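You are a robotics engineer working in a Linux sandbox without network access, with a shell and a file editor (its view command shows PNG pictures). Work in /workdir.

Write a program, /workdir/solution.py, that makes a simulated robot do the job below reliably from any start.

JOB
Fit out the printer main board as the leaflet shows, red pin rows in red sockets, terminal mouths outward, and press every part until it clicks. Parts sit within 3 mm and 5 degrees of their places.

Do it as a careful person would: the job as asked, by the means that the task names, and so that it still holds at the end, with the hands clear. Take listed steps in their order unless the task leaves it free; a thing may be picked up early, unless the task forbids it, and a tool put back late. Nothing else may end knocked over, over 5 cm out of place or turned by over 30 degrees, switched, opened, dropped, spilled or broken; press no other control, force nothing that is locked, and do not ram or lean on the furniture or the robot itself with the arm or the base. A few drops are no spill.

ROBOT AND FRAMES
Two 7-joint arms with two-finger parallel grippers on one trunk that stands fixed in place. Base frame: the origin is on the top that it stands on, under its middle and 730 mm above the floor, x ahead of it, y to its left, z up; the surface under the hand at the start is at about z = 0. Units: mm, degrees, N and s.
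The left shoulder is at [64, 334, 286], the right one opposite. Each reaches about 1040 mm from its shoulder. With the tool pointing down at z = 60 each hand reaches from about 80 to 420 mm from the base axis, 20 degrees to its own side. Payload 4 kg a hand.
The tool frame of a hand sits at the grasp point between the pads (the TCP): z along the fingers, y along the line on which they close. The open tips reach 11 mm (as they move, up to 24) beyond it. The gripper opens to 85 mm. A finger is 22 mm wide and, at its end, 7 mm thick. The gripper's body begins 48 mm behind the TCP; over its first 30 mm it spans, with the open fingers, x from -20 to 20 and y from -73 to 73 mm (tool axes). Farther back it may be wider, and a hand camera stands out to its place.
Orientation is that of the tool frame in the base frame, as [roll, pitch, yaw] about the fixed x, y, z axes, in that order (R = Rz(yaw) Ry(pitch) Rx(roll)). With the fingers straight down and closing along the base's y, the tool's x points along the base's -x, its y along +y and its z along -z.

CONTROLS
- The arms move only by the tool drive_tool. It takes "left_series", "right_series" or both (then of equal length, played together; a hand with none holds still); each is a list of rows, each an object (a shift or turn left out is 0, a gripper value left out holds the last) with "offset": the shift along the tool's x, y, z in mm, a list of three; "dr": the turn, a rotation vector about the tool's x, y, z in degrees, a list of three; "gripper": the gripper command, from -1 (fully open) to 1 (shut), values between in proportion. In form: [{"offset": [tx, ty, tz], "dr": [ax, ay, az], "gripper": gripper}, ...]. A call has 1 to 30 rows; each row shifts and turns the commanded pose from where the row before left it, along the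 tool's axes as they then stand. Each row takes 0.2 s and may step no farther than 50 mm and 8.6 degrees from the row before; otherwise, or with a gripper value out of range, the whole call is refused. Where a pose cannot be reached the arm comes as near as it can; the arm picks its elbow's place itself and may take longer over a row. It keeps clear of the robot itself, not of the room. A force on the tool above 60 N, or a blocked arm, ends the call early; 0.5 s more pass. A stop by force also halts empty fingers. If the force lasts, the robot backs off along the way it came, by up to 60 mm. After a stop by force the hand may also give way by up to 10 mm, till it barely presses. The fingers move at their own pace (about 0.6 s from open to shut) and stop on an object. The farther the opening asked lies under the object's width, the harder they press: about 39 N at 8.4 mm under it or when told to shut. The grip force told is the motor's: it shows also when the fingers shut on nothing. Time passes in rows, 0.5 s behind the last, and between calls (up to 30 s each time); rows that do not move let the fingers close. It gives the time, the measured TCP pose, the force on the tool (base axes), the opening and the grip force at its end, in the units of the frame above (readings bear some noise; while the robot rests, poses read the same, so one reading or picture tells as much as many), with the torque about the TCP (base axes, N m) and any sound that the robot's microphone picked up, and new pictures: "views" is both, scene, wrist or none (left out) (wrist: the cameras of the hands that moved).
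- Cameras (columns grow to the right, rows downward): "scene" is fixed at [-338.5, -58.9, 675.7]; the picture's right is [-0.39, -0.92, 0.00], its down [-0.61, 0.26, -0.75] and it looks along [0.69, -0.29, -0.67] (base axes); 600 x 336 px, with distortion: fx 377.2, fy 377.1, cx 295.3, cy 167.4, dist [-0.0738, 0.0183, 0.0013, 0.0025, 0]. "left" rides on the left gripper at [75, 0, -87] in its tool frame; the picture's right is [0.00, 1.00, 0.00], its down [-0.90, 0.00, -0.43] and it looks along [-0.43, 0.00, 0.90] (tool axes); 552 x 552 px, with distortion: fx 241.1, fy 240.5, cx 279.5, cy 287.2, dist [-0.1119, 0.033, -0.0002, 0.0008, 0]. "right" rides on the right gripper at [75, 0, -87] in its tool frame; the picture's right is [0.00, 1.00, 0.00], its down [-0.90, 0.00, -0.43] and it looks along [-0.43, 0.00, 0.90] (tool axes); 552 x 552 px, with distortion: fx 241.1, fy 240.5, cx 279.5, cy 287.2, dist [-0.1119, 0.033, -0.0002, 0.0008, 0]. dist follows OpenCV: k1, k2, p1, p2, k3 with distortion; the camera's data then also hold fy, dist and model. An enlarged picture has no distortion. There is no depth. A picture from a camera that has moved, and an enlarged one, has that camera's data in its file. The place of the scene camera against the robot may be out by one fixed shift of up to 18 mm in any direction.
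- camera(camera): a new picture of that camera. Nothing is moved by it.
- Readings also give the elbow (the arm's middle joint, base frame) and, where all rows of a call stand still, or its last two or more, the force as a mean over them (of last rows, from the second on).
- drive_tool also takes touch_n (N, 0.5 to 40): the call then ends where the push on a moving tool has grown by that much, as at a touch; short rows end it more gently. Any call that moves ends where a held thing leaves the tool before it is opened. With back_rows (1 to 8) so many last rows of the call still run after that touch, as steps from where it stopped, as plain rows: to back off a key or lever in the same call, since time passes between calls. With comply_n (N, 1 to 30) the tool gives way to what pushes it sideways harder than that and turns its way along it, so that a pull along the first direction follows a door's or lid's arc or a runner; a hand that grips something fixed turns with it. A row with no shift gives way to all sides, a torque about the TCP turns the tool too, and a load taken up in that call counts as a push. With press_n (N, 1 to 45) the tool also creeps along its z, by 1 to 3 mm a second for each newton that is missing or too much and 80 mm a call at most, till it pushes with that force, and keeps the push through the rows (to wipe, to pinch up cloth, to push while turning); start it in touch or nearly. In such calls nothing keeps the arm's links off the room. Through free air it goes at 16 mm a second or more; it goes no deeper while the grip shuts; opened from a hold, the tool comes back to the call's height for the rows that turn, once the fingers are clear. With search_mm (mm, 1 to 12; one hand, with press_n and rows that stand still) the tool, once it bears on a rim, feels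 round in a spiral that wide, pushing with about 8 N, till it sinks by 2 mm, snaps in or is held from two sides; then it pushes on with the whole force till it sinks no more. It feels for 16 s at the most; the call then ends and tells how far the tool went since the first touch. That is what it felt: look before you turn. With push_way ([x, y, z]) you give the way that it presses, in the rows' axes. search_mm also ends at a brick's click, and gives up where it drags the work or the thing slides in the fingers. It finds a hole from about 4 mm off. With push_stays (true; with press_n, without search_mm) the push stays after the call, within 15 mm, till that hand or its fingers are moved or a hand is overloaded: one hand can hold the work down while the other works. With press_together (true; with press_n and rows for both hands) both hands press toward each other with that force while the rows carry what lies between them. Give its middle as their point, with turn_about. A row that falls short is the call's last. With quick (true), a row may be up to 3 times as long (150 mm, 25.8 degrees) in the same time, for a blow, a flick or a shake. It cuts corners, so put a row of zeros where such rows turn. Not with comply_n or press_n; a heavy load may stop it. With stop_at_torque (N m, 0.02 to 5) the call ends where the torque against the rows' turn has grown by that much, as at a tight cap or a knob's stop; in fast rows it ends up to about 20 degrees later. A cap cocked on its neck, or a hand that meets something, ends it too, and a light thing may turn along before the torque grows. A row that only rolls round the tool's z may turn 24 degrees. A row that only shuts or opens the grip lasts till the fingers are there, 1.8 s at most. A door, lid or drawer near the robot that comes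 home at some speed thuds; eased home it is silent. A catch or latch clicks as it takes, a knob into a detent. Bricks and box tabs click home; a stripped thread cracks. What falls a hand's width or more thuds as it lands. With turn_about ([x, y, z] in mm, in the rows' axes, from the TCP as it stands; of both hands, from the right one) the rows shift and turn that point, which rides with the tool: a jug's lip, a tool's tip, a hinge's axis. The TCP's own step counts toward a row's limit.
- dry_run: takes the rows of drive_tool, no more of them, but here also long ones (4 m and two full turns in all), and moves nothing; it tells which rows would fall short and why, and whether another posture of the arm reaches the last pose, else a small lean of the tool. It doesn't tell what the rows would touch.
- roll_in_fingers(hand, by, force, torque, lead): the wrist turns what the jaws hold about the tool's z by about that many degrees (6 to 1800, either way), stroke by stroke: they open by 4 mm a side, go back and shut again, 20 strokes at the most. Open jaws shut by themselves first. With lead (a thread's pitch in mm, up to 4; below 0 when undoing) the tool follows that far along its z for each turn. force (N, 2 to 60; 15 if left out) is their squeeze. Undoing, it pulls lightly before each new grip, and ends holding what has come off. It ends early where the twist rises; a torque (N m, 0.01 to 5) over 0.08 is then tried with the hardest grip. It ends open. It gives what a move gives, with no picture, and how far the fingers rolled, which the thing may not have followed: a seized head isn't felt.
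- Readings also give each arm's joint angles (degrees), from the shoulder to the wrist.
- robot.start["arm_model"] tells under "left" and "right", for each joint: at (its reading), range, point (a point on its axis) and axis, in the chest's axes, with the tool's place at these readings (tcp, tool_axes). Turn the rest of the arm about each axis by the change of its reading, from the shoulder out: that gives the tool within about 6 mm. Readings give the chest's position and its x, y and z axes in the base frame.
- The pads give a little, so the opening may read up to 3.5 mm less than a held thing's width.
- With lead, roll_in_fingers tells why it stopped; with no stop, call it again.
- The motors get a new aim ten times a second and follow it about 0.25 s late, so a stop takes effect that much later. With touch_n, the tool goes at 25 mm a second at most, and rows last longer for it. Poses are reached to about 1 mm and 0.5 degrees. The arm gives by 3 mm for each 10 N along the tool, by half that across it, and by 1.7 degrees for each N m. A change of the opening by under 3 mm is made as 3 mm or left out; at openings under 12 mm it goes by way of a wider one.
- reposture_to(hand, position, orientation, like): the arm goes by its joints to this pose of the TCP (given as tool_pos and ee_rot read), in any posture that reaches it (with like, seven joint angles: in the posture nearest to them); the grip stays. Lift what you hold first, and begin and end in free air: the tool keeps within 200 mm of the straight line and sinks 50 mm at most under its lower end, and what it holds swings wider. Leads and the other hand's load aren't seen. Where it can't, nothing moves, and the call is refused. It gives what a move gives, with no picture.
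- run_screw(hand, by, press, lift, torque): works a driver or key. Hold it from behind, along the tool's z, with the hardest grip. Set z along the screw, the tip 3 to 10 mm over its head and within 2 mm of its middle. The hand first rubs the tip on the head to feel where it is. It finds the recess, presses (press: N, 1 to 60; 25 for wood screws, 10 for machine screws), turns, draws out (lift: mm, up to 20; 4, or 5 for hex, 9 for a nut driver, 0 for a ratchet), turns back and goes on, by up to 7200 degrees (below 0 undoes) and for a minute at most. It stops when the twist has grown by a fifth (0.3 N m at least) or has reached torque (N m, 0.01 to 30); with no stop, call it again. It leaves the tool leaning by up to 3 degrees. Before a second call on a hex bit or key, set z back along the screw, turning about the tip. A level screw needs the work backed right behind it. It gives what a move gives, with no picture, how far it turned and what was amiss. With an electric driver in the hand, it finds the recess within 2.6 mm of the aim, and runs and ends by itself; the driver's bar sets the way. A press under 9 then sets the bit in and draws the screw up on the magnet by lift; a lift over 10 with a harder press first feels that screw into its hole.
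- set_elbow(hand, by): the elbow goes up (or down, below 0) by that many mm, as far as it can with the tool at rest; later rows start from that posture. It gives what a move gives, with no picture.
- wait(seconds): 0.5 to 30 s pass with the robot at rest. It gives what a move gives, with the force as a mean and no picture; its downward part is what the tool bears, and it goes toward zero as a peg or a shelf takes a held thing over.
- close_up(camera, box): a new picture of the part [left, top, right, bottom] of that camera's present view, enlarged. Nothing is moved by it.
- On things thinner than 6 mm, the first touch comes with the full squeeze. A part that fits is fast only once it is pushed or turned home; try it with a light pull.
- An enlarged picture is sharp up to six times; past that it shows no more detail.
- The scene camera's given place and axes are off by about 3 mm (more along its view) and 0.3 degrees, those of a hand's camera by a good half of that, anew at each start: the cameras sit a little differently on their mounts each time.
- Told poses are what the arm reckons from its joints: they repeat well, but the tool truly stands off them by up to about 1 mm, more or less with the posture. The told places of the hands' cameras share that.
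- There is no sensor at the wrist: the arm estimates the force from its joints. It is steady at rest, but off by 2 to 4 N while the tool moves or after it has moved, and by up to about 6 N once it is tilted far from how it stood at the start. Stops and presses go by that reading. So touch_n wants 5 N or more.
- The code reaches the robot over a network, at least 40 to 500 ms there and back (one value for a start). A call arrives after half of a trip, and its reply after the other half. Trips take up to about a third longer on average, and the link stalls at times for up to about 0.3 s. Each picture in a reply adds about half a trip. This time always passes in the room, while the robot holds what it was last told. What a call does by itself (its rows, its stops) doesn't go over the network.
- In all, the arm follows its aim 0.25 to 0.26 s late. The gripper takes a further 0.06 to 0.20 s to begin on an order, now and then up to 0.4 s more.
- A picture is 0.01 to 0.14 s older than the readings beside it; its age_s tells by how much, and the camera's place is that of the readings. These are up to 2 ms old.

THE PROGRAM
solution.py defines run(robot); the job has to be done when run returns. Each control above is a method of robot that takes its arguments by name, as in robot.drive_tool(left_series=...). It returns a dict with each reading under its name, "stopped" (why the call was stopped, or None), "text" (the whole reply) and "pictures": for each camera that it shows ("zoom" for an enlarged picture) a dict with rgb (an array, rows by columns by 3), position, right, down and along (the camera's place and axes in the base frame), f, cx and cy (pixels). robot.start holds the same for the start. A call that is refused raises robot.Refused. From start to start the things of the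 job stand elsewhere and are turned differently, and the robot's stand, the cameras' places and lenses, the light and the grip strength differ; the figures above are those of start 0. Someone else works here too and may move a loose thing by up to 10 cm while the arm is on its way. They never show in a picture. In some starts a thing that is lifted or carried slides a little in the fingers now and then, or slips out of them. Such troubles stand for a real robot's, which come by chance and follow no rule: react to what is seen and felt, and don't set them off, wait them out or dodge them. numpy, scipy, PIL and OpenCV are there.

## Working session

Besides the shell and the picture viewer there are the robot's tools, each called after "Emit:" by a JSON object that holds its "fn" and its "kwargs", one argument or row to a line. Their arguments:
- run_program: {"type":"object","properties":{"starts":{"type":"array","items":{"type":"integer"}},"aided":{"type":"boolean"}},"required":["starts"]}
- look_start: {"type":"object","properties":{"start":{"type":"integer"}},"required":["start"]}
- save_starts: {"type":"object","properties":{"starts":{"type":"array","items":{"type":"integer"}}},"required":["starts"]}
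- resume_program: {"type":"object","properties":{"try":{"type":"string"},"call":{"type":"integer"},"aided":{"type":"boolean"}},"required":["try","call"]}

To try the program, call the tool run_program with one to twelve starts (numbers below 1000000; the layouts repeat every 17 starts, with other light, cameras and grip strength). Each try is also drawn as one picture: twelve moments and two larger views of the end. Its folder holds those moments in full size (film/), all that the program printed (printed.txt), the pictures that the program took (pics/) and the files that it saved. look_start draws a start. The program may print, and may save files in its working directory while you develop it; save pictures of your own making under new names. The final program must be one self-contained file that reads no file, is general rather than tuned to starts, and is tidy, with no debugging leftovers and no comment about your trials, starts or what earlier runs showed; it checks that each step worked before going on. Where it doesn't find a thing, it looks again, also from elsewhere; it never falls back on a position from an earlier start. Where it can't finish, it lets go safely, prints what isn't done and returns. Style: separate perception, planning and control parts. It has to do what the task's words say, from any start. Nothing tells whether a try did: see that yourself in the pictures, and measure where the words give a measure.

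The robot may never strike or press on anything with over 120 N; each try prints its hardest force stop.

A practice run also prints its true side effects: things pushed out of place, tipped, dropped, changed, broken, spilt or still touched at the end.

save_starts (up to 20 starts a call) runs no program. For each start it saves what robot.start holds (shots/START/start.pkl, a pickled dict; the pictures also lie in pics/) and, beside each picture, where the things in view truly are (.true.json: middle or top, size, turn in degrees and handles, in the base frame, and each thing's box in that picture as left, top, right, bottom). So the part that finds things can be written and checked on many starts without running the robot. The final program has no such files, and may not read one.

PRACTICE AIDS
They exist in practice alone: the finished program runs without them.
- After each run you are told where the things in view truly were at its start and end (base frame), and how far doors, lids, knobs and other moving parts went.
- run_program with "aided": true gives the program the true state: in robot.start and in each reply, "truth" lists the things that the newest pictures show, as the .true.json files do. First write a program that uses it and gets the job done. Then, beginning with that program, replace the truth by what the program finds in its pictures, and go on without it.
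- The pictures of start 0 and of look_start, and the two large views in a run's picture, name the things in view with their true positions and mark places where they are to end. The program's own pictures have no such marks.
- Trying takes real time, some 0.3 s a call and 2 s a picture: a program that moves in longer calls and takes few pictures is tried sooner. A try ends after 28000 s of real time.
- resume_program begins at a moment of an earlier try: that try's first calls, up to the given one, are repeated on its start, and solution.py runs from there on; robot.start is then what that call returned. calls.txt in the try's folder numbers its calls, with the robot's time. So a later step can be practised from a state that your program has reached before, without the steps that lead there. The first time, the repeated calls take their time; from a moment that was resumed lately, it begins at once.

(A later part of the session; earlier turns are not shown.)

View /workdir/dev/o.png

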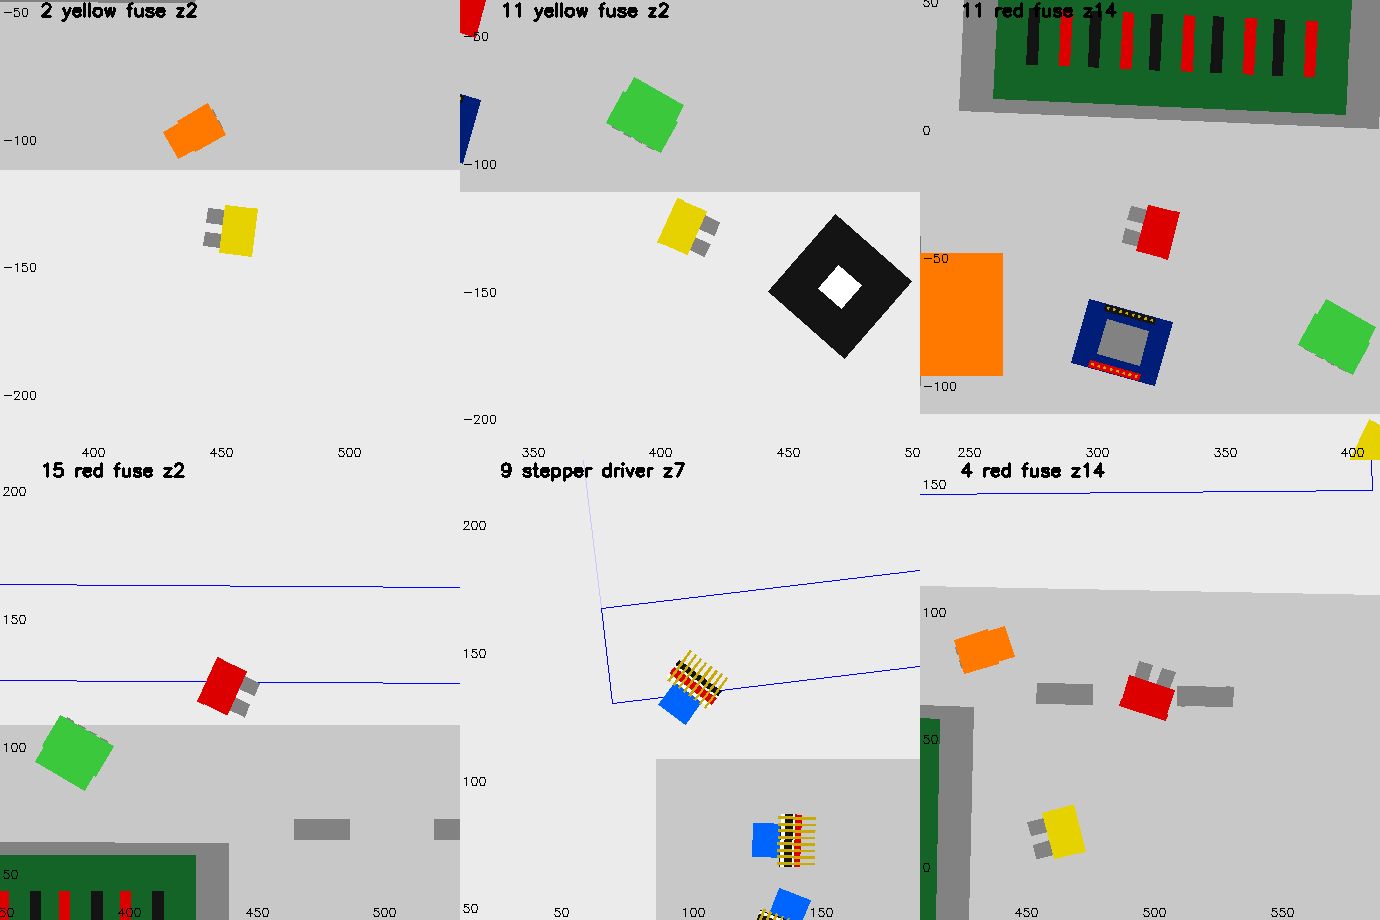

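```bash
cd /workdir && wc -l src/*.py && cat solution.py && cat dev/go.py
```

```text
    95 src/00_head.py
    88 src/05_boxes.py
    79 src/07_shape.py
    67 src/10_robot.py
   134 src/12_parts.py
    99 src/20_view.py
   306 src/25_fit.py
   244 src/27_find.py
   122 src/30_world.py
    70 src/40_kin.py
   189 src/45_motion.py
    50 src/47_sight.py
   182 src/50_grips.py
   300 src/55_plan.py
   178 src/60_arm.py
    74 src/65_crew.py
   158 src/70_scout.py
   247 src/80_handler.py
    80 src/90_job.py
  2762 total
import sys; sys.path.insert(0,'/workdir/dev')
from go import go
def run(robot): go(robot, limit=4500)
"""dev runner: the real program with logging"""
import sys; sys.path.insert(0,'/workdir/dev')
from log import *
from t_plan import desc
import copy,traceback
def which(robot):
    for n in range(17):
        s=pickle.load(open(f'/workdir/shots/{n}/start.pkl','rb'))
        if np.allclose(s['left_tool_pos'],robot.start['left_tool_pos'],atol=0.3) and np.allclose(s['right_tool_pos'],robot.start['right_tool_pos'],atol=0.3): return n
def slim(v):
    v=copy.copy(v); v.__dict__.pop('smooth',None); v.rgb=cv2.imencode('.jpg',v.rgb,[1,97])[1]; return v
def go(robot,plans={},go_on=True,limit=5400):
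    f=Fitter(robot); s=which(robot); c=f.crew; steps=STEPS
    if s in plans:
        w,c=restore(robot,s); f.world,f.crew=w,c; f.scout,f.handler=Scout(c),Handler(c); steps=[STEPS[i] for i in plans[s]]
        f.survey=lambda:[c.rise(a) for a in c.arms.values()]
    tr=Trace(c); tr.limit=limit; tap=Tap(c.link); keep=open('keep.pkl','wb')
    def dump(*x): pickle.dump((tr.n,)+x,keep); keep.flush()
    track0,rec0,mis0,next0,fill0,init0=lib.track,lib.recognise,lib.misplacement,Planner.next_transfer,f.fill,Setback.__init__
    def track(kind,T,view,axes,sway,others,steps=None):
        r=track0(kind,T,view,axes,sway,others,steps); dump('track',kind.name,T,slim(view),axes,sway,others,r.pose,r.match,r.support)
        tr.say('track',kind.name,'m %.2f s %.2f'%(r.match,r.support),'' if r.as_expected else 'FAIL','step',pose6(inverse(T)@r.pose),tap.err(kind,r.pose)+' pre '+tap.err(kind,T)[4:] if kind is not STAND else ''); return r
    def rec(kind,views,place,others=Boxes()):
        r=rec0(kind,views,place,others); dump('rec',kind.name,place,[slim(v) for v in views],others,r.pose,r.match,r.support)
        tr.say('rec',kind.name,len(views),bench(place),'m %.2f s %.2f'%(r.match,r.support),r.clear,tap.err(kind,r.pose)); return r
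    def mis(kind,T):
        r=mis0(kind,T)
        if r[0]<15 and abs(r[1])<30: tr.say('rel',pose6(T),'aside %.2f'%r[0])
        return r
    def nxt(p):
        t0=time.process_time(); t=next0(p); tr.say('PLAN',p.seat.kind.name,t and t.part.kind.name,t and desc(t),t and bench(t.part.middle),'%.0fs'%(time.process_time()-t0))
        dump('plan',STEPS.index(p.seat),[(x.kind.name,x.pose,x.seat and STEPS.index(x.seat)) for x in f.world.things],f.world.leaflet); return t
    def init(e,m,*a): init0(e,m,*a); tr.say('SETBACK',m)
    lib.track,lib.recognise,lib.misplacement,Planner.next_transfer,Setback.__init__=track,rec,mis,nxt,init
    try:
        if f.survey():
            for seat in steps:
                if seat.carrier is BRIDGE and not f.is_filled(STEPS[-2]): break
                f.fill(seat); tr.say('SEAT',seat.kind.name,f.is_filled(seat))
                if not f.is_filled(seat) and not go_on: break
    except Exception: tr.say(traceback.format_exc()); print(traceback.format_exc()[-600:])
    finally: f.finish()
    print('layout',s,'calls',tr.n,'t %.0f cpu %.0f real %.0f'%(c.link.readings['t'],time.process_time(),time.time()-tr.t0))
```

```bash
cd /workdir && cat src/00_head.py src/12_parts.py src/50_grips.py src/55_plan.py
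```

```text
"""Fit out the printer main board as its leaflet shows."""
import contextlib
import functools
import heapq
import itertools

import cv2
import numpy as np
from scipy.spatial.transform import Rotation

# ======================================================================
# Geometry
# ======================================================================

X, Y, Z = np.eye(3)


def unit(v):
    v = np.asarray(v, float)
    return v / np.maximum(np.linalg.norm(v, axis=-1, keepdims=True), 1e-12)


def turn(axis, degrees):
    """Rotation matrix about an axis."""
    return Rotation.from_rotvec(unit(axis) * np.radians(degrees)).as_matrix()


def turns(index, radians):
    """Stack of rotation matrices about one coordinate axis."""
    c, s = np.cos(radians), np.sin(radians)
    a, b = (index + 1) % 3, (index + 2) % 3
    R = np.zeros(np.shape(radians) + (3, 3))
    R[..., index, index] = 1
    R[..., a, a], R[..., a, b], R[..., b, a], R[..., b, b] = c, -s, s, c
    return R


def frame(R=None, p=(0, 0, 0)):
    """Homogeneous transform from a rotation and a place."""
    T = np.eye(4)
    if R is not None:
        T[:3, :3] = R
    T[:3, 3] = p
    return T


def shift(x=0.0, y=0.0, z=0.0):
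    return frame(p=(x, y, z))


def inverse(T):
    return frame(T[:3, :3].T, -T[:3, :3].T @ T[:3, 3])


def apply(T, points):
    return np.asarray(points, float) @ T[:3, :3].T + T[:3, 3]


def moved(T, by):
    """The pose T, shifted in the base frame."""
    return frame(T[:3, :3], T[:3, 3] + by)


def angle_between(Ta, Tb):
    c = (np.trace(Ta[:3, :3].T @ Tb[:3, :3]) - 1) / 2
    return float(np.degrees(np.arccos(np.clip(c, -1, 1))))


def distance_between(Ta, Tb):
    return float(np.linalg.norm(Ta[:3, 3] - Tb[:3, 3]))


def blend(Ta, Tb, share):
    """The pose a share of the way from Ta to Tb."""
    vec = Rotation.from_matrix(Ta[:3, :3].T @ Tb[:3, :3]).as_rotvec()
    R = Ta[:3, :3] @ Rotation.from_rotvec(vec * share).as_matrix()
    return frame(R, Ta[:3, 3] + (Tb[:3, 3] - Ta[:3, 3]) * share)


def aligning(a, b):
    """The least rotation that takes direction a to direction b."""
    a, b = unit(a), unit(b)
    axis = np.cross(a, b)
    if np.linalg.norm(axis) < 1e-9:
        if a @ b > 0:
            return np.eye(3)
        axis = np.cross(a, X if abs(a[0]) < 0.9 else Y)
    return turn(axis, np.degrees(np.arccos(np.clip(a @ b, -1, 1))))


def pointing_down(yaw, lean=0.0):
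    """Tool orientation: fingers down, camera toward the yaw, leaning about the closing line."""
    return turn(Z, yaw) @ turn(X, 180) @ turn(Y, lean)


# ======================================================================
# What is known beforehand: the kit and the leaflet's steps
# ======================================================================

ANY_WAY = np.array([aligning(Z, way) @ turn(Z, spin) for way in spread_directions(130) for spin in range(0, 360, 18)])
UPRIGHT = np.array([turn(Z, spin) for spin in range(0, 360, 4)])


class Kind:
    """A kind of thing: how it looks, the room it takes, and the sides (their normals) it can lie on.

    Its origin is in the middle of its underside. Its body may be gripped, its pins may not. It looks much the
    same when turned about z by a multiple of the period; twins are the other poses that it can be mistaken in.
    Finger tips press it home on the middle of its top, unless it has other press points.
    """

    def __init__(self, name, shape, body, pins=(), marks=(), period=360, twins=(), rests=(Z,), ways=ANY_WAY, press_points=None):
        self.name, self.shape, self.marks = name, shape, marks
        self.body, self.solid = Boxes.spanning(body), Boxes.spanning(list(body) + list(pins))
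        self.alike = [turn(Z, angle) for angle in range(0, 360, period)]
        self.twins, self.rests, self.ways = twins, rests, ways
        self.press_points = press_points or [shape.high * Z]


def span(length, width, z0, z1, x=0.0, y=0.0):
    return x - length / 2, x + length / 2, y - width / 2, y + width / 2, z0, z1


def half_turn(axis, z=0.0):
    return shift(z=z) @ frame(turn(axis, 180)) @ shift(z=-z)


def pin_rows(apart):
    """The two rows of pins under a module, the red one toward -x."""
    pieces = []
    for colour, x in ((RED, -apart / 2), (BLACK, apart / 2)):
        pieces += [(colour, *span(2.4, 20.25, 6, 8.5, x)), (colour, *span(2.4, 20.25, 10.1, 10.2, x))]
        pieces += [(GOLD, *span(0.64, 0.64, 0, 11.45, x, (i - 3.5) * 2.54)) for i in range(8)]
    return pieces


def fuse(name, colour):
    pieces = [(colour, *span(18.4, 3.8, 6.6, 16.6)), (colour, *span(18.8, 5.2, 16.6, 18.9))]
    pieces += [(GREY, *span(5.35, 0.6, 0, 6.6, x)) for x in (-4.62, 4.62)]
    return Kind(name, Shape(pieces), [span(18.9, 4.2, 6.6, 16.6), span(19, 5.4, 16.6, 19)], [span(14.6, 0.7, 0, 6.6)],
                (colour,), 180, [half_turn(X, 12.75)], [turn(X, 86.6) @ Z, turn(X, -86.6) @ Z])


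def terminal(name, colour, ways):
    """A terminal block, its mouths toward -y."""
    length, places = ways * 5.08 + 3.66, (np.arange(ways) - (ways - 1) / 2) * 5.08
    pieces = [(colour, *span(length, 12.65, 6.85, 20.5)), (colour, *span(length - 1.7, 9, 0, 6.85))]
    mouths = [(BLACK, *span(3.2, 0.2, 10.8, 15.5, x, -6.33)) for x in places]
    screws = [(GREY, *span(3, 3, 20.5, 21, x)) for x in places]
    return Kind(name, Shape(pieces + mouths, screws), [span(length - 1.7, 9, 0, 7), span(length + 0.2, 13, 7, 21)], [],
                (colour,), 180, [half_turn(Z)], [Z, Y, -Y, X, -X, -Z])


def pocket_rim(outer, inner, z0, z1):
    """The four walls between an outer and an inner length and width."""
    (x, y), (dx, dy) = np.add(outer, inner) / 4, np.subtract(outer, inner) / 2
    return [wall for side in (-1, 1) for wall in (span(dx, outer[1], z0, z1, x=side * x), span(outer[0], dy, z0, z1, y=side * y))]


DRIVER = Kind("stepper driver",
              Shape(pin_rows(12.7) + [(WHITE, *span(15.1, 20.25, 8.5, 10.1)), (BLUE, *span(9.1, 12.95, 10.1, 22))]),
              [span(15.24, 20.32, 6, 10.1), span(9.1, 13, 10.1, 22)], [span(13.4, 18.5, 0, 11.5)],
              (BLUE, RED), rests=[Z, turn(Y, 104.4) @ Z, turn(Y, -104.4) @ Z, turn(X, 107.1) @ Z, turn(X, -107.1) @ Z, -Z])
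RADIO = Kind("radio module",
             Shape(pin_rows(22.86) + [(NAVY, *span(25.7, 33.75, 8.5, 10.1)), (GREY, *span(13.9, 16.9, 10.1, 13.15, y=-0.5))]),
             [span(25.4, 20.32, 6, 8.5), span(25.7, 34, 8.5, 10.1), span(14, 18, 10.1, 13.2)], [span(23.5, 18.5, 0, 11.5)],
             (NAVY,), rests=[Z, turn(Y, 82.6) @ Z, turn(Y, -82.6) @ Z, -Z])
RED_FUSE, YELLOW_FUSE = fuse("red fuse", RED), fuse("yellow fuse", YELLOW)
GREEN_TERMINAL, ORANGE_TERMINAL = terminal("green terminal", LIME, 4), terminal("orange terminal", ORANGE, 2)
BRIDGE = Kind("fan bridge",
              Shape([(ORANGE, *piece) for piece in [span(164, 47.9, 0, 4.8)] + pocket_rim((46.9, 46.9), (42, 42), 4.8, 9)],
                    [(GREY, *span(28, 28, -0.02, 4.82))], spacing=2),
              [span(164, 48, 0, 5)] + pocket_rim((47, 47), (41, 41), 5, 9), [], (ORANGE,), 180, ways=UPRIGHT,
              press_points=[(-55, 0, 5), (55, 0, 5)])
FAN = Kind("fan", Shape([(BLACK, *span(39.8, 39.8, 0, 13.7))], [(WHITE, *span(12, 12, 13, 13.75))], spacing=1.5),
           [span(40, 40, 0, 14)], [], (BLACK,), 90, [half_turn(X, 6.85)], [Z, X, -X, Y, -Y, -Z])

DRIVER_PLACES = [(x, 24) for x in (-48, -24, 0, 24, 48)]
RADIO_PLACE, FUSE_PLACES, GREEN_PLACE, ORANGE_PLACE = (-47, -26), [(-5, -19), (22, -19)], (8, -40), (52, -34)
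POSTS = [(-75.5, 24), (75.5, 24)]


def main_board():
    sockets = [(colour, *span(4.1, 21.7, 10, 18.5, x + side * apart / 2, y))
               for (x, y), apart in [(place, 12.7) for place in DRIVER_PLACES] + [(RADIO_PLACE, 22.86)]
               for colour, side in ((RED, -1), (BLACK, 1))]
    sockets += [(BLACK, *span(20.5, 6.8, 10, 18, *place)) for place in FUSE_PLACES]
    sockets += [(LIME, *span(26.2, 12.85, 10, 18, *GREEN_PLACE)), (ORANGE, *span(16.1, 12.85, 10, 18, *ORANGE_PLACE))]
    stripes = [(colour, *span(20.3, 2.8, 10, 10.1, x, y - 5.3)) for colour, (x, y) in zip((RED, YELLOW), FUSE_PLACES)]
    posts = [span(*size, *place) for place in POSTS for size in ((12, 12, 6, 43), (6.2, 6.2, 43, 53))]
    base, card, capacitors = span(164, 108, 0, 6), span(138, 98, 6, 10), span(104, 7, 10, 17.5, y=43)
    shape = Shape(sockets + stripes + [(GREEN, *card)], [(GREY, *piece) for piece in posts + [base]], 1.5, 1500)
    return Kind("main board", shape, [piece[1:] for piece in sockets] + posts + [base, card, capacitors],
                marks=(RED,), ways=UPRIGHT)


BOARD = main_board()
LEAFLET_SIZE, LEAFLET_LEAN = (420, 306), 30
WORK_BOARD_SIZE = (520, 220, 12)
WORK_BOARD_PIECES = [span(*WORK_BOARD_SIZE[:2], 0, 12)] + [span(10, 58, 12, 21.5, x, -70) for x in (-211, -121)]
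WORK_BOARD = Kind("work board", Shape([(GREY, *piece) for piece in WORK_BOARD_PIECES], spacing=20), WORK_BOARD_PIECES)
STAND = Kind("fuse stand", Shape([(GREY, *wall) for wall in pocket_rim((21.6, 7.8), (16.4, 3.1), 0, 7)], [(GREY, *span(16.4, 3.1, 0, 5))]),
             [span(21.6, 7.8, 0, 7)])
STAND_PLACES = [(129, 69.3, 12), (184, 69.3, 12)]       # on the work board


class Seat:
    """Where a kind of part goes on its carrier, how deep it sinks in, and the turns that are all the same.

    The tool may slant from the part's axis by so many degrees as it puts the part in. A part that meets the seat's
    mouth sinks in under a push of so many newtons.
    """

    def __init__(self, kind, carrier, place, depth, period=360, slant=30, entry=13):
        self.kind, self.carrier, self.depth, self.slant, self.entry = kind, carrier, depth, slant, entry
        self.poses = [frame(turn(Z, angle), place) for angle in range(0, 360, period)]


STEPS = ([Seat(DRIVER, BOARD, (*place, 12.5), 6) for place in DRIVER_PLACES]
         + [Seat(RADIO, BOARD, (*RADIO_PLACE, 12.5), 6, entry=46)]
         + [Seat(kind, BOARD, (*place, 11.4), 6.6, 180, 55, 29) for kind, place in zip((RED_FUSE, YELLOW_FUSE), FUSE_PLACES)]
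         + [Seat(GREEN_TERMINAL, BOARD, (*GREEN_PLACE, 11.1), 6.9), Seat(ORANGE_TERMINAL, BOARD, (*ORANGE_PLACE, 11.1), 6.9),
            Seat(BRIDGE, BOARD, (0, 24, 43), 10, 180), Seat(FAN, BRIDGE, (0, 0, 5), 4, 90)])
KIT = [seat.kind for seat in STEPS]
IN_STAND = {kind: Seat(kind, STAND, (0, 0, 0.4), 6.6, 180, 55) for kind in (RED_FUSE, YELLOW_FUSE)}
CUES = {NAVY: [DRIVER, RADIO], ORANGE: [BRIDGE, ORANGE_TERMINAL], YELLOW: [YELLOW_FUSE], LIME: [GREEN_TERMINAL],
        BLACK: [FAN], RED: [RED_FUSE, DRIVER, RADIO]}




# ======================================================================
# Planning: grips
# ======================================================================

SIDE_GAP = 3.0          # between each pad and the part, on the way in and out
TIPS = (0, 6, 12)       # degrees by which a part may be left to drop onto its side


class Grip:
    """A part's pose in the tool frame, with the opening in the grip and on the way in."""

    def __init__(self, hold, width, opening, square):
        self.hold, self.tool, self.width, self.opening = hold, inverse(hold), width, opening
        self.square = square        # whether the pads lie flat on two of the part's sides

    def hand(self, picking):
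        """The room that the hand takes as it closes on the part, or as it lets go of it."""
        return hand_boxes(self.width, self.opening if picking else self.width + 2 * SIDE_GAP)

    def squeezed(self, hold, middle):
        """The pose in the tool frame that a part takes as the pads close on it: square with them, and midway between."""
        R = aligning(hold[:3, :3] @ self.hold[1, :3], Y) @ hold[:3, :3]
        return frame(R, np.where(Y, apply(self.hold, middle), apply(hold, middle)) - R @ middle)


class Grips:
    """Many ways in which the pads can take a kind of part.

    Each has a cost that grows as the pads hold less surely, the tool's slant from the part's axis, and a family of
    grips that differ from it only by a shift.
    """

    def __init__(self, kind, rows, square):
        rows = [(frame(turn(Z, roll)) @ holds, *rest) for holds, *rest in rows for roll in (0, 180)]
        self.holds, self.widths, self.openings, self.costs, self.slants = map(np.concatenate, zip(*rows))
        self.families = np.repeat(np.arange(len(rows)), [len(row[0]) for row in rows])
        self.kind, self.square, self.tools, self.every = kind, square, np.linalg.inv(self.holds), np.arange(len(self.holds))

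    def __getitem__(self, i):
        return Grip(self.holds[i], self.widths[i], self.openings[i], self.square)

    def by_width(self, which):
        """Masks that split some grips into groups of one width, each with one of its grips."""
        sizes = self.widths[which] + 1j * self.openings[which]
        return [(sizes == size, self[which[i]]) for size, i in zip(*np.unique(sizes, return_index=True))]

    def heights(self, which, ups):
        """For some grips and upward ways in the part's frame, how far above the part's origin each box of the hand is."""
        result = np.zeros((len(which), len(hand_boxes(0))))
        for some, grip in self.by_width(which):
            holds, boxes = self.holds[which[some]], grip.hand(False)
            up = (holds[:, :3, :3] @ np.broadcast_to(ups, (len(which), 3))[some, :, None])[..., 0]
            result[some] = up @ boxes.middle.T - np.abs(up) @ boxes.half.T - np.sum(up * holds[:, :3, 3], axis=1)[:, None]
        return result

    def on_sides(self):
        """For each side that the part may lie on in the open: each grip's cost of taking it, and of setting it down.

        It may be set down a little tipped, which spares the hand some lean; its upward way then comes third.
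        """
        corners, ahead, result = self.kind.solid.corners(), self.tools[:, :3, 2], []
        for rest in self.kind.rests:
            away = unit(ahead - np.outer(ahead @ rest, rest))
            ups, costs = np.array([unit(rest - np.tan(np.radians(tip)) * away) for tip in TIPS]), []
            for tip, up in zip(TIPS, ups):
                room = self.heights(self.every, up) - (up @ corners.T).min(axis=1)[:, None]
                room[:, :2] -= 1
                costs.append(crowding_cost(np.minimum(room, 6)) + lean_cost(-np.sum(ahead * up, axis=1)) + (tip / 10) ** 2)
            result.append((costs[0], np.min(costs, axis=0), ups[np.argmin(costs, axis=0), self.every]))
        return result

    def crowding(self, which, pose, obstacles, picking, way=Z):
        """For some grips on the part at a pose, a cost for the hand's nearness to things on its way in or out."""
        costs = np.zeros(len(which))
        near = obstacles[obstacles.distances(pose[:3, 3])[0] < 330]
        for group, grip in self.by_width(which):
            boxes = grip.hand(picking)
            for height in (0, 12, 30):
                some = np.nonzero(group & np.isfinite(costs))[0]
                room = boxes.at(moved(pose, height * way) @ self.tools[which[some]]).clearances(near, 6)
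< truncated lines 313-470 >
...self.into_the_open(part, LAST_RESORT)) for part in parts]
                        + [(LAST_RESORT + 8, self.into_the_open(thing, LAST_RESORT + 8)) for thing in neighbours])

    def obstacles(self, *without):
        return sum((arm.reach.base for arm in self.arms), self.world.obstacles(*without))

    def stop(self, arm, T, boxes, part, ways, near=None):
        """How an arm, with boxes that ride with its tool, comes to the pose T along one of some ways; None if it can't."""
        obstacles, all_round = self.crew.obstacles(arm, part), self.crew.obstacles(arm) + self.world.unexplored
        postures = arm.reach.postures(T, obstacles, near)[0][:4]
        for way in ways if len(postures) else ():
            heights = np.arange(20, 141, 10)
            raised = boxes.at([moved(T, height * way) for height in heights])
            passes, stays = (raised.clearances(others + arm.reach.base, 15).reshape(len(heights), -1).min(axis=1) > room
                             for others, room in ((obstacles, 1.5), (all_round, TRAVEL_MARGIN + 2)))
            for height in heights[np.logical_and.accumulate(passes) & stays][:1]:
                for q, strain in zip(postures, arm.reach.strain(postures)):
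                    for share in (0.5, 1):
                        q = None if q is None else arm.reach.follow(q, moved(T, share * height * way))
                    if q is not None and arm.reach.slack(q[None], all_round)[0] > 0:
                        return Stop(T, way, height, q, strain)
        return None

    def pick_stop(self, arm, part, grip):
        T = part.pose @ grip.tool
        in_stand = self.world.stand_of(part)
        return self.stop(arm, T, grip.hand(True), part, [part.pose[:3, 2]] if in_stand else ways_out(T))

    def put_stop(self, arm, kind, grip, goal, part=None, way=None, near=None):
        T = goal @ grip.tool
        return self.stop(arm, T, grip.hand(False) + kind.solid.at(grip.hold), part, ways_out(T) if way is None else [way], near)

    def carried(self, transfer):
        """A transfer with its way through the air, if there is one; the higher that is, the more it costs."""
        arm, part, grip = transfer.arm, transfer.part, transfer.grip
        transfer.way = arm.reach.path(transfer.pick.posture, transfer.put.posture, self.crew.obstacles(arm, part) + self.world.unexplored,
                                      hand_boxes(grip.width) + part.kind.solid.at(grip.hold), LOW_WAYS)
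        if transfer.way:
            yield transfer.cost + max(arm.reach.kin.forward(np.array(transfer.way))[2][:, 2, 3].max() - 150, 0) / 100, transfer

    def families(self, part, grips, which, extra):
        """Some grips on a part by families: the least cost in each, its most promising grips and their costs so far."""
        up = part.pose[2, :3]
        room = grips.heights(which, up) + part.pose[2, 3]
        room[:, :2] -= self.world.level_under(part.solid.corners()).min()
        costs = grips.costs[which] + extra + lean_cost(-grips.tools[which, :3, 2] @ up)
        for failure in self.failures:
            if failure.part.kind is part.kind:
                costs += ONE_MORE * (np.sum(grips.holds[which, :3, :3] * failure.grip.hold[:3, :3], axis=(1, 2)) > 2.95)
        over_bench = costs + crowding_cost(np.minimum(room, 6))
        room[:, 2:] -= WORK_BOARD_SIZE[2]
        over_board = costs + crowding_cost(np.minimum(room, 6))
        few = np.union1d(grips.best_of_families(which, over_bench, 30), grips.best_of_families(which, over_board, 40))
        for family in np.unique(grips.families[which[few]]):
            some = few[grips.families[which[few]] == family]
            yield over_bench[some].min(), which[some], costs[some]

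    def sockets(self):
        """The ways into the seat, and for a fuse into a stand: seat, carrier, goal pose, grips and their costs."""
        seats = [(self.seat, 0)] + [(seat, 2 * ONE_MORE) for kind, seat in IN_STAND.items() if kind is self.seat.kind]
        for seat, extra in seats:
            for carrier, (index, pose) in itertools.product(self.world.all(seat.carrier), enumerate(seat.poses)):
                which, costs = seat_grips(seat, index)
                yield seat, carrier, carrier.pose @ pose, which, costs + extra

    def seat_crowding(self, which, carrier, goal, part=None):
        grips, way = grips_of(self.seat.kind), goal[:3, 2]
        return (grips.crowding(which, goal, self.obstacles(part, carrier), False, way)
                + grips.crowding(which, goal, carrier.solid, False, way) / 4)

    def into_seat(self, part):
        grips = grips_of(part.kind)

        def by_family(which, costs, seat, carrier, goal):
            costs = costs + grips.crowding(which, part.pose, self.obstacles(part), True)
            costs += self.seat_crowding(which, carrier, goal, part)
            for arm in self.arms:
                yield costs.min(), by_arm(arm, grips[which[costs.argmin()]], costs.min(), seat, carrier, goal)

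        def by_arm(arm, grip, cost, seat, carrier, goal):
            pick = self.pick_stop(arm, part, grip)
            put = pick and self.put_stop(arm, part.kind, grip, goal, part, goal[:3, 2], pick.posture)
            if put:
                transfer = Transfer(arm, part, grip, pick, put, goal, cost, seat, carrier)
                yield transfer.cost, self.carried(transfer)

        for seat, carrier, goal, allowed, extra in self.sockets():
            for least, which, costs in self.families(part, grips, allowed, extra):
                yield least + 1.5, by_family(which, costs, seat, carrier, goal)

    def last_steps(self, taking):
        """The best grips into a socket, given each grip's cost of taking the part: cost, grip and arms."""
        grips, options, steps = grips_of(self.seat.kind), [], []
        for _, carrier, goal, which, costs in self.sockets():
            costs = costs + grips.costs[which] + taking[which]
            few = grips.best_of_families(which, costs, 12)
            which, costs = which[few], costs[few] + self.seat_crowding(which[few], carrier, goal)
            options += [(costs[i], grips[which[i]], goal) for i in grips.best_of_families(which, costs, 1)]
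        for cost, grip, goal in sorted(options, key=lambda option: option[0]):
            if steps and cost > min(step[0] for step in steps) + 1.5:
                break
            puts = [(arm, self.put_stop(arm, self.seat.kind, grip, goal, way=goal[:3, 2])) for arm in self.arms]
            steps += [(cost + put.cost, grip, [arm]) for arm, put in puts if put]
        return steps

    def next_steps(self):
        """For each side that the part may lie on, the best grips to go on with: cost of all that follows, grip, arms."""
        grips = grips_of(self.seat.kind)
        steps = last = [self.last_steps(taking) for taking, _, _ in grips.on_sides]
        for _ in range(2):
            onward = [putting + min((step[0] for step in some), default=np.inf)
                      for (_, putting, _), some in zip(grips.on_sides, steps)]
            steps = []
            for (taking, _, _), own in zip(grips.on_sides, last):
                costs = ONE_MORE + 3 + grips.costs + taking + np.min(onward, axis=0)
                some = own + [(costs[i], grips[i], self.arms) for i in grips.best_of_families(grips.every, costs, 1)[:4]]
                some.sort(key=lambda step: step[0])
                steps.append([step for step in some[:6] if step[0] < some[0][0] + 2])
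        return steps

    def free_spots(self, part):
        """Places on the work board with room to set a part down, and their costs."""
        board, (length, width, height) = self.world.the(WORK_BOARD), WORK_BOARD_SIZE
        spots = apply(board.pose, [(x, y, height) for x in np.arange(-length / 2 + 30, length / 2 - 29, 20)
                                   for y in np.arange(-width / 2 + 30, width / 2 - 29, 20)])
        room = (self.world.solids(part, board) + board.solid[1:]).distances(spots).min(axis=1) - min(part.kind.shape.radius, 30)
        costs = 30 / np.clip(room, 1, 45) + np.linalg.norm(spots - part.middle, axis=1) / 400
        kept = []
        for i in np.argsort(costs):
            if room[i] > 10 and all(np.linalg.norm(spots[i] - spots[k]) > 35 for k in kept):
                kept.append(i)
        return spots[kept], costs[kept]

    def awkwardness(self, arms, part, grip, poses, picking):
        """A rough cost of a grip on a part at each of many poses: how near things are, and how the arm is strained."""
        tools, boxes = poses @ grip.tool, grip.hand(picking)
        room = boxes.at(tools).clearances(self.obstacles(part), 12).reshape(len(tools), len(boxes))
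        costs = crowding_cost(np.minimum(room + np.repeat([2, 0], [2, len(boxes) - 2]), 12))
        free = np.isfinite(costs)
        costs[free] += strain_cost(np.min([arm.reach.least_strains(tools[free]) for arm in arms], axis=0))
        return costs

    def spread_out(self, part, R):
        """Poses of a part at the free spots, turned by R and then every way about the vertical, and their costs."""
        (spots, costs), spins = self.free_spots(part), UPRIGHT[::5]
        poses = np.array([lying(part.kind, spin @ R, spot) for spot in spots for spin in spins]).reshape(-1, 4, 4)
        return poses, np.repeat(costs, len(spins))

    def lying_poses(self, part, side):
        """The best poses of a part on one of its sides to go on from: cost, pose and the step that follows."""
        (poses, costs), steps = self.spread_out(part, aligning(part.kind.rests[side], Z)), self.next_steps[side]
        onward = np.array([costs + cost - 0.5 + self.awkwardness(arms, part, grip, poses, True) for cost, grip, arms in steps])
        costs, which = onward.min(axis=0), onward.argmin(axis=0)
        return [(costs[i], poses[i], steps[which[i]]) for i in np.argsort(costs)[:200] if np.isfinite(costs[i])]

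    def onto_level(self, part):
        """Ways to set a part down on a side and at a place from which its seat is nearer."""
        grips = grips_of(part.kind)

        def by_family(side, which, costs, onward):
            costs = costs + grips.crowding(which, part.pose, self.obstacles(part), True)
            best = which[costs.argmin()]
            for arm in self.arms:
                yield costs.min() + onward, by_arm(arm, side, grips[best], grips.on_sides[side][2][best], costs.min())

        def by_arm(arm, side, grip, up, cost):
            pick = self.pick_stop(arm, part, grip)
            places = self.lying_poses(part, side) if pick else ()
            if places:
                tipped, height = aligning(up, part.kind.rests[side]), WORK_BOARD_SIZE[2]
                goals = np.array([lying(part.kind, T[:3, :3] @ tipped, (*apply(T, part.kind.shape.middle)[:2], height))
                                  for _, T, _ in places])
                costs = cost - 0.5 + self.awkwardness([arm], part, grip, goals, False) + [place[0] for place in places]
                for i in np.argsort(costs)[:12]:
                    yield costs[i] + pick.cost + 0.3, by_goal(arm, grip, pick, goals[i], costs[i], *places[i][1:])

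        def by_goal(arm, grip, pick, goal, cost, landed, step):
            put = self.put_stop(arm, part.kind, grip, goal, part, near=pick.posture)
            with self.world.supposing(part, landed):
                leads_on = put and any(self.pick_stop(next_arm, part, step[1]) for next_arm in step[2])
            if leads_on:
                transfer = Transfer(arm, part, grip, pick, put, goal, cost - put.cost)
                yield transfer.cost, self.carried(transfer)

        for side, ((_, putting, _), steps) in enumerate(zip(grips.on_sides, self.next_steps)):
            for least, which, costs in self.families(part, grips, grips.every, putting + ONE_MORE) if steps else ():
                yield least + steps[0][0] + 1.5, by_family(side, which, costs, steps[0][0] + 1.5)

    def into_the_open(self, part, extra):
        """Ways to take a part in any grip and leave it, no matter how it falls, at a free spot somewhere else."""
        grips = rough_grips(part)

        def by_family(which, costs):
            costs = costs + grips.crowding(which, part.pose, self.obstacles(part), True, -part.pose[:3, :3] @ grips.holds[which[0], 2, :3])
            for arm in self.arms:
                yield costs.min() + 2, by_arm(arm, grips[which[costs.argmin()]], costs.min())

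        def by_arm(arm, grip, cost):
            pick = self.pick_stop(arm, part, grip)
            if pick:
                goals, costs = self.spread_out(part, part.pose[:3, :3])
                lowest = (grip.hand(False).at(grip.tool).corners() @ part.pose[2, :3]).min() + goals[:, 2, 3]
                goals[:, 2, 3] += np.maximum(WORK_BOARD_SIZE[2] + 2 - lowest, 0)
                costs = cost + costs + self.awkwardness([arm], part, grip, goals, False)
                costs[np.linalg.norm(goals[:, :3, 3] - part.pose[:3, 3], axis=1) < 70] = np.inf
                for i in np.argsort(costs)[:12]:
                    yield costs[i] + pick.cost, by_goal(arm, grip, pick, goals[i], costs[i])

        def by_goal(arm, grip, pick, goal, cost):
            put = self.put_stop(arm, part.kind, grip, goal, part, near=pick.posture)
            if put:
                transfer = Transfer(arm, part, grip, pick, put, goal, cost - put.cost)
                yield transfer.cost, self.carried(transfer)

        for least, which, costs in self.families(part, grips, grips.every, extra) if grips else ():
            yield least + 2, by_family(which, costs)

    def press_stop(self, part, point):
        """An arm and a stop for pressing a point of a part home with the tips of the shut fingers; None if there is none."""
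        options, hand = [], hand_boxes(0)
        for yaw, lean, arm in itertools.product(range(0, 360, 90), (0, 15, -15), self.arms):
            T = part.pose @ frame(pointing_down(yaw, lean), point) @ shift(PAD_HALF_WIDTH * np.sign(-lean), 0, -tip_reach(0))
            cost = crowding_cost(hand.at(T).clearances(self.obstacles(part), 6)[None])[0] + abs(lean) / 5
            stop = np.isfinite(cost) and self.stop(arm, T, hand, part, [part.pose[:3, 2]])
            if stop:
                options.append((cost + stop.cost + joint_travel(stop.posture, arm.posture), arm, stop))
        return min(options, key=lambda option: option[0])[1:] if options else None


def ways_out(T):
    """The ways in which a hand at the pose T can leave a part that lies between its pads: upward, or backward."""
    upward = unit(Z - T[2, 1] * T[:3, 1])
    return upward, unit(upward - T[:3, 2]), -T[:3, 2]


def lying(kind, R, spot):
    """The pose of a part, turned by R, whose middle is above a spot and whose lowest corner is level with it."""
    middle, lowest = R @ kind.shape.middle, (kind.solid.corners() @ R[2]).min()
    return frame(R, np.subtract(spot, (middle[0], middle[1], lowest)))
```

```bash
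cd /workdir && sed -n 78,182p src/50_grips.py && sed -n 1,62p src/55_plan.py
```

```text
        near = obstacles[obstacles.distances(pose[:3, 3])[0] < 330]
        for group, grip in self.by_width(which):
            boxes = grip.hand(picking)
            for height in (0, 12, 30):
                some = np.nonzero(group & np.isfinite(costs))[0]
                room = boxes.at(moved(pose, height * way) @ self.tools[which[some]]).clearances(near, 6)
                costs[some] = np.maximum(costs[some], crowding_cost(room.reshape(len(some), len(boxes))))
        return costs

    def best_of_families(self, which, costs, count):
        """The places in a selection of grips of the few cheapest ones in each family, the cheapest first."""
        order = np.lexsort((costs, self.families[which]))
        families = self.families[which[order]]
        order = order[(np.arange(len(order)) - np.searchsorted(families, families) < count) & np.isfinite(costs[order])]
        return order[np.argsort(costs[order])]


def lean_cost(uprightness):
    """A cost for the tool's lean, from its cosine."""
    return (np.degrees(np.arccos(np.clip(uprightness, -1, 1))) / 58) ** 6


def crowding_cost(room):
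    """From the room that each box of a hand has (pads first), a cost, which is endless if they would touch."""
    pads, rest = room[:, :2].min(axis=1), room[:, 2:].min(axis=1)
    return np.where((pads > 0.3) & (rest > 1.5), 0.8 / np.maximum(pads + 0.5, 0.1) + 2.5 / np.maximum(rest, 0.1), np.inf)


def from_side(kind, closing, angle):
    """The grips that close along one of the part's axes and come from one direction."""
    across, corners, cell = np.cross(closing, Z), kind.solid.corners(), max(0.5, kind.shape.radius / 80)
    a, z = np.meshgrid(*(np.arange((corners @ way).min() + cell / 2, (corners @ way).max(), cell) for way in (across, Z)))
    cells = a.reshape(-1, 1) * across + z.reshape(-1, 1) * Z
    thickness, firm = (np.max((boxes.distances(cells) == 0) * 2 * (boxes.half @ closing), axis=1)
                       for boxes in (kind.solid, kind.body))
    ahead = turn(closing, angle) @ -Z
    side = np.cross(closing, ahead)
    s, t = cells @ side, cells @ ahead
    first, last = t[thickness > 0].min(), t[thickness > 0].max()
    middles, tips = np.arange(-26, 27, 2.0), np.arange(first + 2, min(last + 2, first + 26), 1.0)

    def under_pad(weights, margin):
        return (weights * (np.abs(s - middles[:, None]) < PAD_HALF_WIDTH + margin)) @ (t[:, None] < tips + margin)

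    width, patch, deep, lever = np.zeros((4, len(middles), len(tips)))
    for level in np.unique(thickness[thickness > 0]):
        met, face = under_pad(1.0 * (thickness == level), 1.7) > 0, 1.0 * (firm > level - 0.5)
        count = under_pad(face, -1)
        width[met], patch[met], deep[met] = level, count[met] * cell ** 2, under_pad(face, -3)[met] * cell ** 2
        lever[met] = (under_pad(face * (cells @ across), -1) / np.maximum(count, 1))[met]
    i, j = np.nonzero((patch > 5) & (width < FULL_OPENING - 10))
    holds = np.tile(frame(np.stack([side, closing, ahead])), (len(i), 1, 1))
    holds[:, 0, 3], holds[:, 2, 3] = -middles[i], tip_reach(width[i, j]) - tips[j]
    centring = (middles[i] - kind.shape.middle @ side) / PAD_HALF_WIDTH
    costs = 45 / (patch + deep)[i, j] + (lever[i, j] / 5) ** 2 + 0.5 * centring ** 2
    return holds, width[i, j], np.full(len(i), thickness.max() + 2 * SIDE_GAP), costs, np.full(len(i), abs(angle))


@functools.cache
def grips_of(kind):
    """The grips that lie flat on two sides of a kind of part."""
    return Grips(kind, [from_side(kind, closing, angle) for closing in (X, Y) for angle in np.arange(-172.5, 181, 7.5)], True)


def rough_grips(part):
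    """Grips from all around on a part as it lies, also over its edges, which do to get it out of a corner."""
    kind, up, rows = part.kind, part.pose[2, :3], []
    level = kind.shape.boxes.at(part.pose).corners()[:, 2].min()
    points, flat = kind.shape.skin[0], min(np.eye(3), key=lambda axis: abs(axis @ up))
    start = np.degrees(np.arctan2(*(part.pose[:3, :3] @ flat)[1::-1]))
    for yaw, tilt, lean in itertools.product(range(0, 180, 15), (0, -12, 12, -24, 24), range(-60, 61, 12)):
        R = turn(Z, start + yaw) @ turn(X, 180 + tilt) @ turn(Y, lean)
        p = (apply(part.pose, points) - part.middle) @ R
        spread = np.abs(p[:, 1]).max() + SIDE_GAP + PAD_THICKNESS
        deepest = (part.middle[2] - level - 1 - spread * abs(R[2, 1]) - PAD_HALF_WIDTH * abs(R[2, 0])) / -R[2, 2]
        found = []
        for aside, less, gap in itertools.product((0, -6, 6), (0, 4), (SIDE_GAP, SIDE_GAP / 2)):
            tip = min(deepest + aside * R[2, 0] / -R[2, 2], p[:, 2].max(), p[:, 2].min() + 24) - less
            under = p[(np.abs(p[:, 0] - aside) < PAD_HALF_WIDTH - 1) & (p[:, 2] < tip - 0.7)]
            if len(under) < len(p) / 3:
                continue
            low, high = under[:, 1].min(), under[:, 1].max()
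            line = under[under[:, 1] > high - 0.8].mean(axis=0) - under[under[:, 1] < low + 0.8].mean(axis=0)
            skew, middle = np.degrees(np.arccos(unit(line)[1])), (low + high) / 2
            width = 2 * np.ceil(np.abs(p[:, 1] - middle).max())
            tool = frame(R, part.middle + R @ (aside, middle, tip - tip_reach(width)))
            cost = (skew / 18) ** 2 + len(p) / len(under) + (tilt / 15) ** 2 + 3 / gap + (min(yaw % 90, -yaw % 90) / 25) ** 2
            if skew < 35 and width + 2 * gap < FULL_OPENING:
                found.append((inverse(tool) @ part.pose, width, width + 2 * gap, cost, 90))
        if found:
            rows.append([np.array(column) for column in zip(*found)])
    return Grips(kind, rows, False) if rows else None


@functools.cache
def seat_grips(seat, pose_index):
    """The grips whose pads stay clear of the bare carrier when a part is in a seat, and their costs."""
    grips, pose = grips_of(seat.kind), seat.poses[pose_index]
    which = np.nonzero(grips.slants <= seat.slant)[0]
    solid = seat.carrier.solid.grown(0.8) + Boxes.spanning([(-200, 200, -200, 200, -20, 0)])
    room = np.full((len(which), 3), 6.0)
    for some, grip in grips.by_width(which):
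        room[some, :2] = grip.hand(False)[:2].at(pose @ grips.tools[which[some]]).clearances(solid, 6).reshape(-1, 2)
    costs = crowding_cost(room) + (grips.slants[which] / 16) ** 2 + 0.5 * (grips.slants[which] > 0)
    return which[np.isfinite(costs)], costs[np.isfinite(costs)]


# ======================================================================
# Planning: transfers
# ======================================================================

ONE_MORE = 4.0          # the cost of any transfer besides the one into the seat
LAST_RESORT = 30.0      # that of a rough grip, or of moving a neighbour out of the way


class Stop:
    """A tool pose at which a part is taken or left; it is reached from a posture that lies by a height along a way from it."""

    def __init__(self, tool, way, height, posture, strain):
        self.tool, self.way, self.height, self.posture, self.cost = tool, way, height, posture, strain_cost(strain)


class Transfer:
    """One arm takes a part in one grip and leaves it at a goal pose: on a level, or in a carrier's seat."""

    def __init__(self, arm, part, grip, pick, put, goal, cost, seat=None, carrier=None):
        self.arm, self.part, self.grip, self.pick, self.put, self.goal = arm, part, grip, pick, put, goal
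        self.seat, self.carrier = seat, carrier
        self.cost = cost + pick.cost + put.cost + joint_travel(pick.posture, put.posture) / 2
        self.way = None         # the postures that carry the part from above the pick to above the put


def strain_cost(strain):
    return 0.4 * strain


def cheapest(options):
    """Best-first search. An option is a cost with a transfer, or a least cost with a generator of finer options."""
    heap, order = [], itertools.count()
    while not isinstance(options, Transfer):
        for cost, option in options:
            if np.isfinite(cost):
                heapq.heappush(heap, (cost, next(order), option))
        if not heap:
            return None
        options = heapq.heappop(heap)[2]
    return options


class Planner:
    """Finds the next transfer toward filling a seat, in the world as it is known just now."""

    def __init__(self, crew, seat, failures=()):
        self.crew, self.world, self.seat, self.failures = crew, crew.world, seat, failures
        self.arms = list(crew.arms.values())
        self.free_spots, self.lying_poses = functools.cache(self.free_spots), functools.cache(self.lying_poses)

    def next_transfer(self):
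        parts = self.world.loose(self.seat.kind)
        neighbours = [thing for thing in self.world.loose() if thing.kind is not BRIDGE
                      and any(0 < np.linalg.norm(thing.middle - part.middle) < 45 + thing.kind.shape.radius for part in parts)]
        return cheapest([(0, self.into_seat(part)) for part in parts]
                        + [(2 * ONE_MORE, self.onto_level(part)) for part in parts]
                        + [(LAST_RESORT, self.into_the_open(part, LAST_RESORT)) for part in parts]
                        + [(LAST_RESORT + 8, self.into_the_open(thing, LAST_RESORT + 8)) for thing in neighbours])

    def obstacles(self, *without):
```

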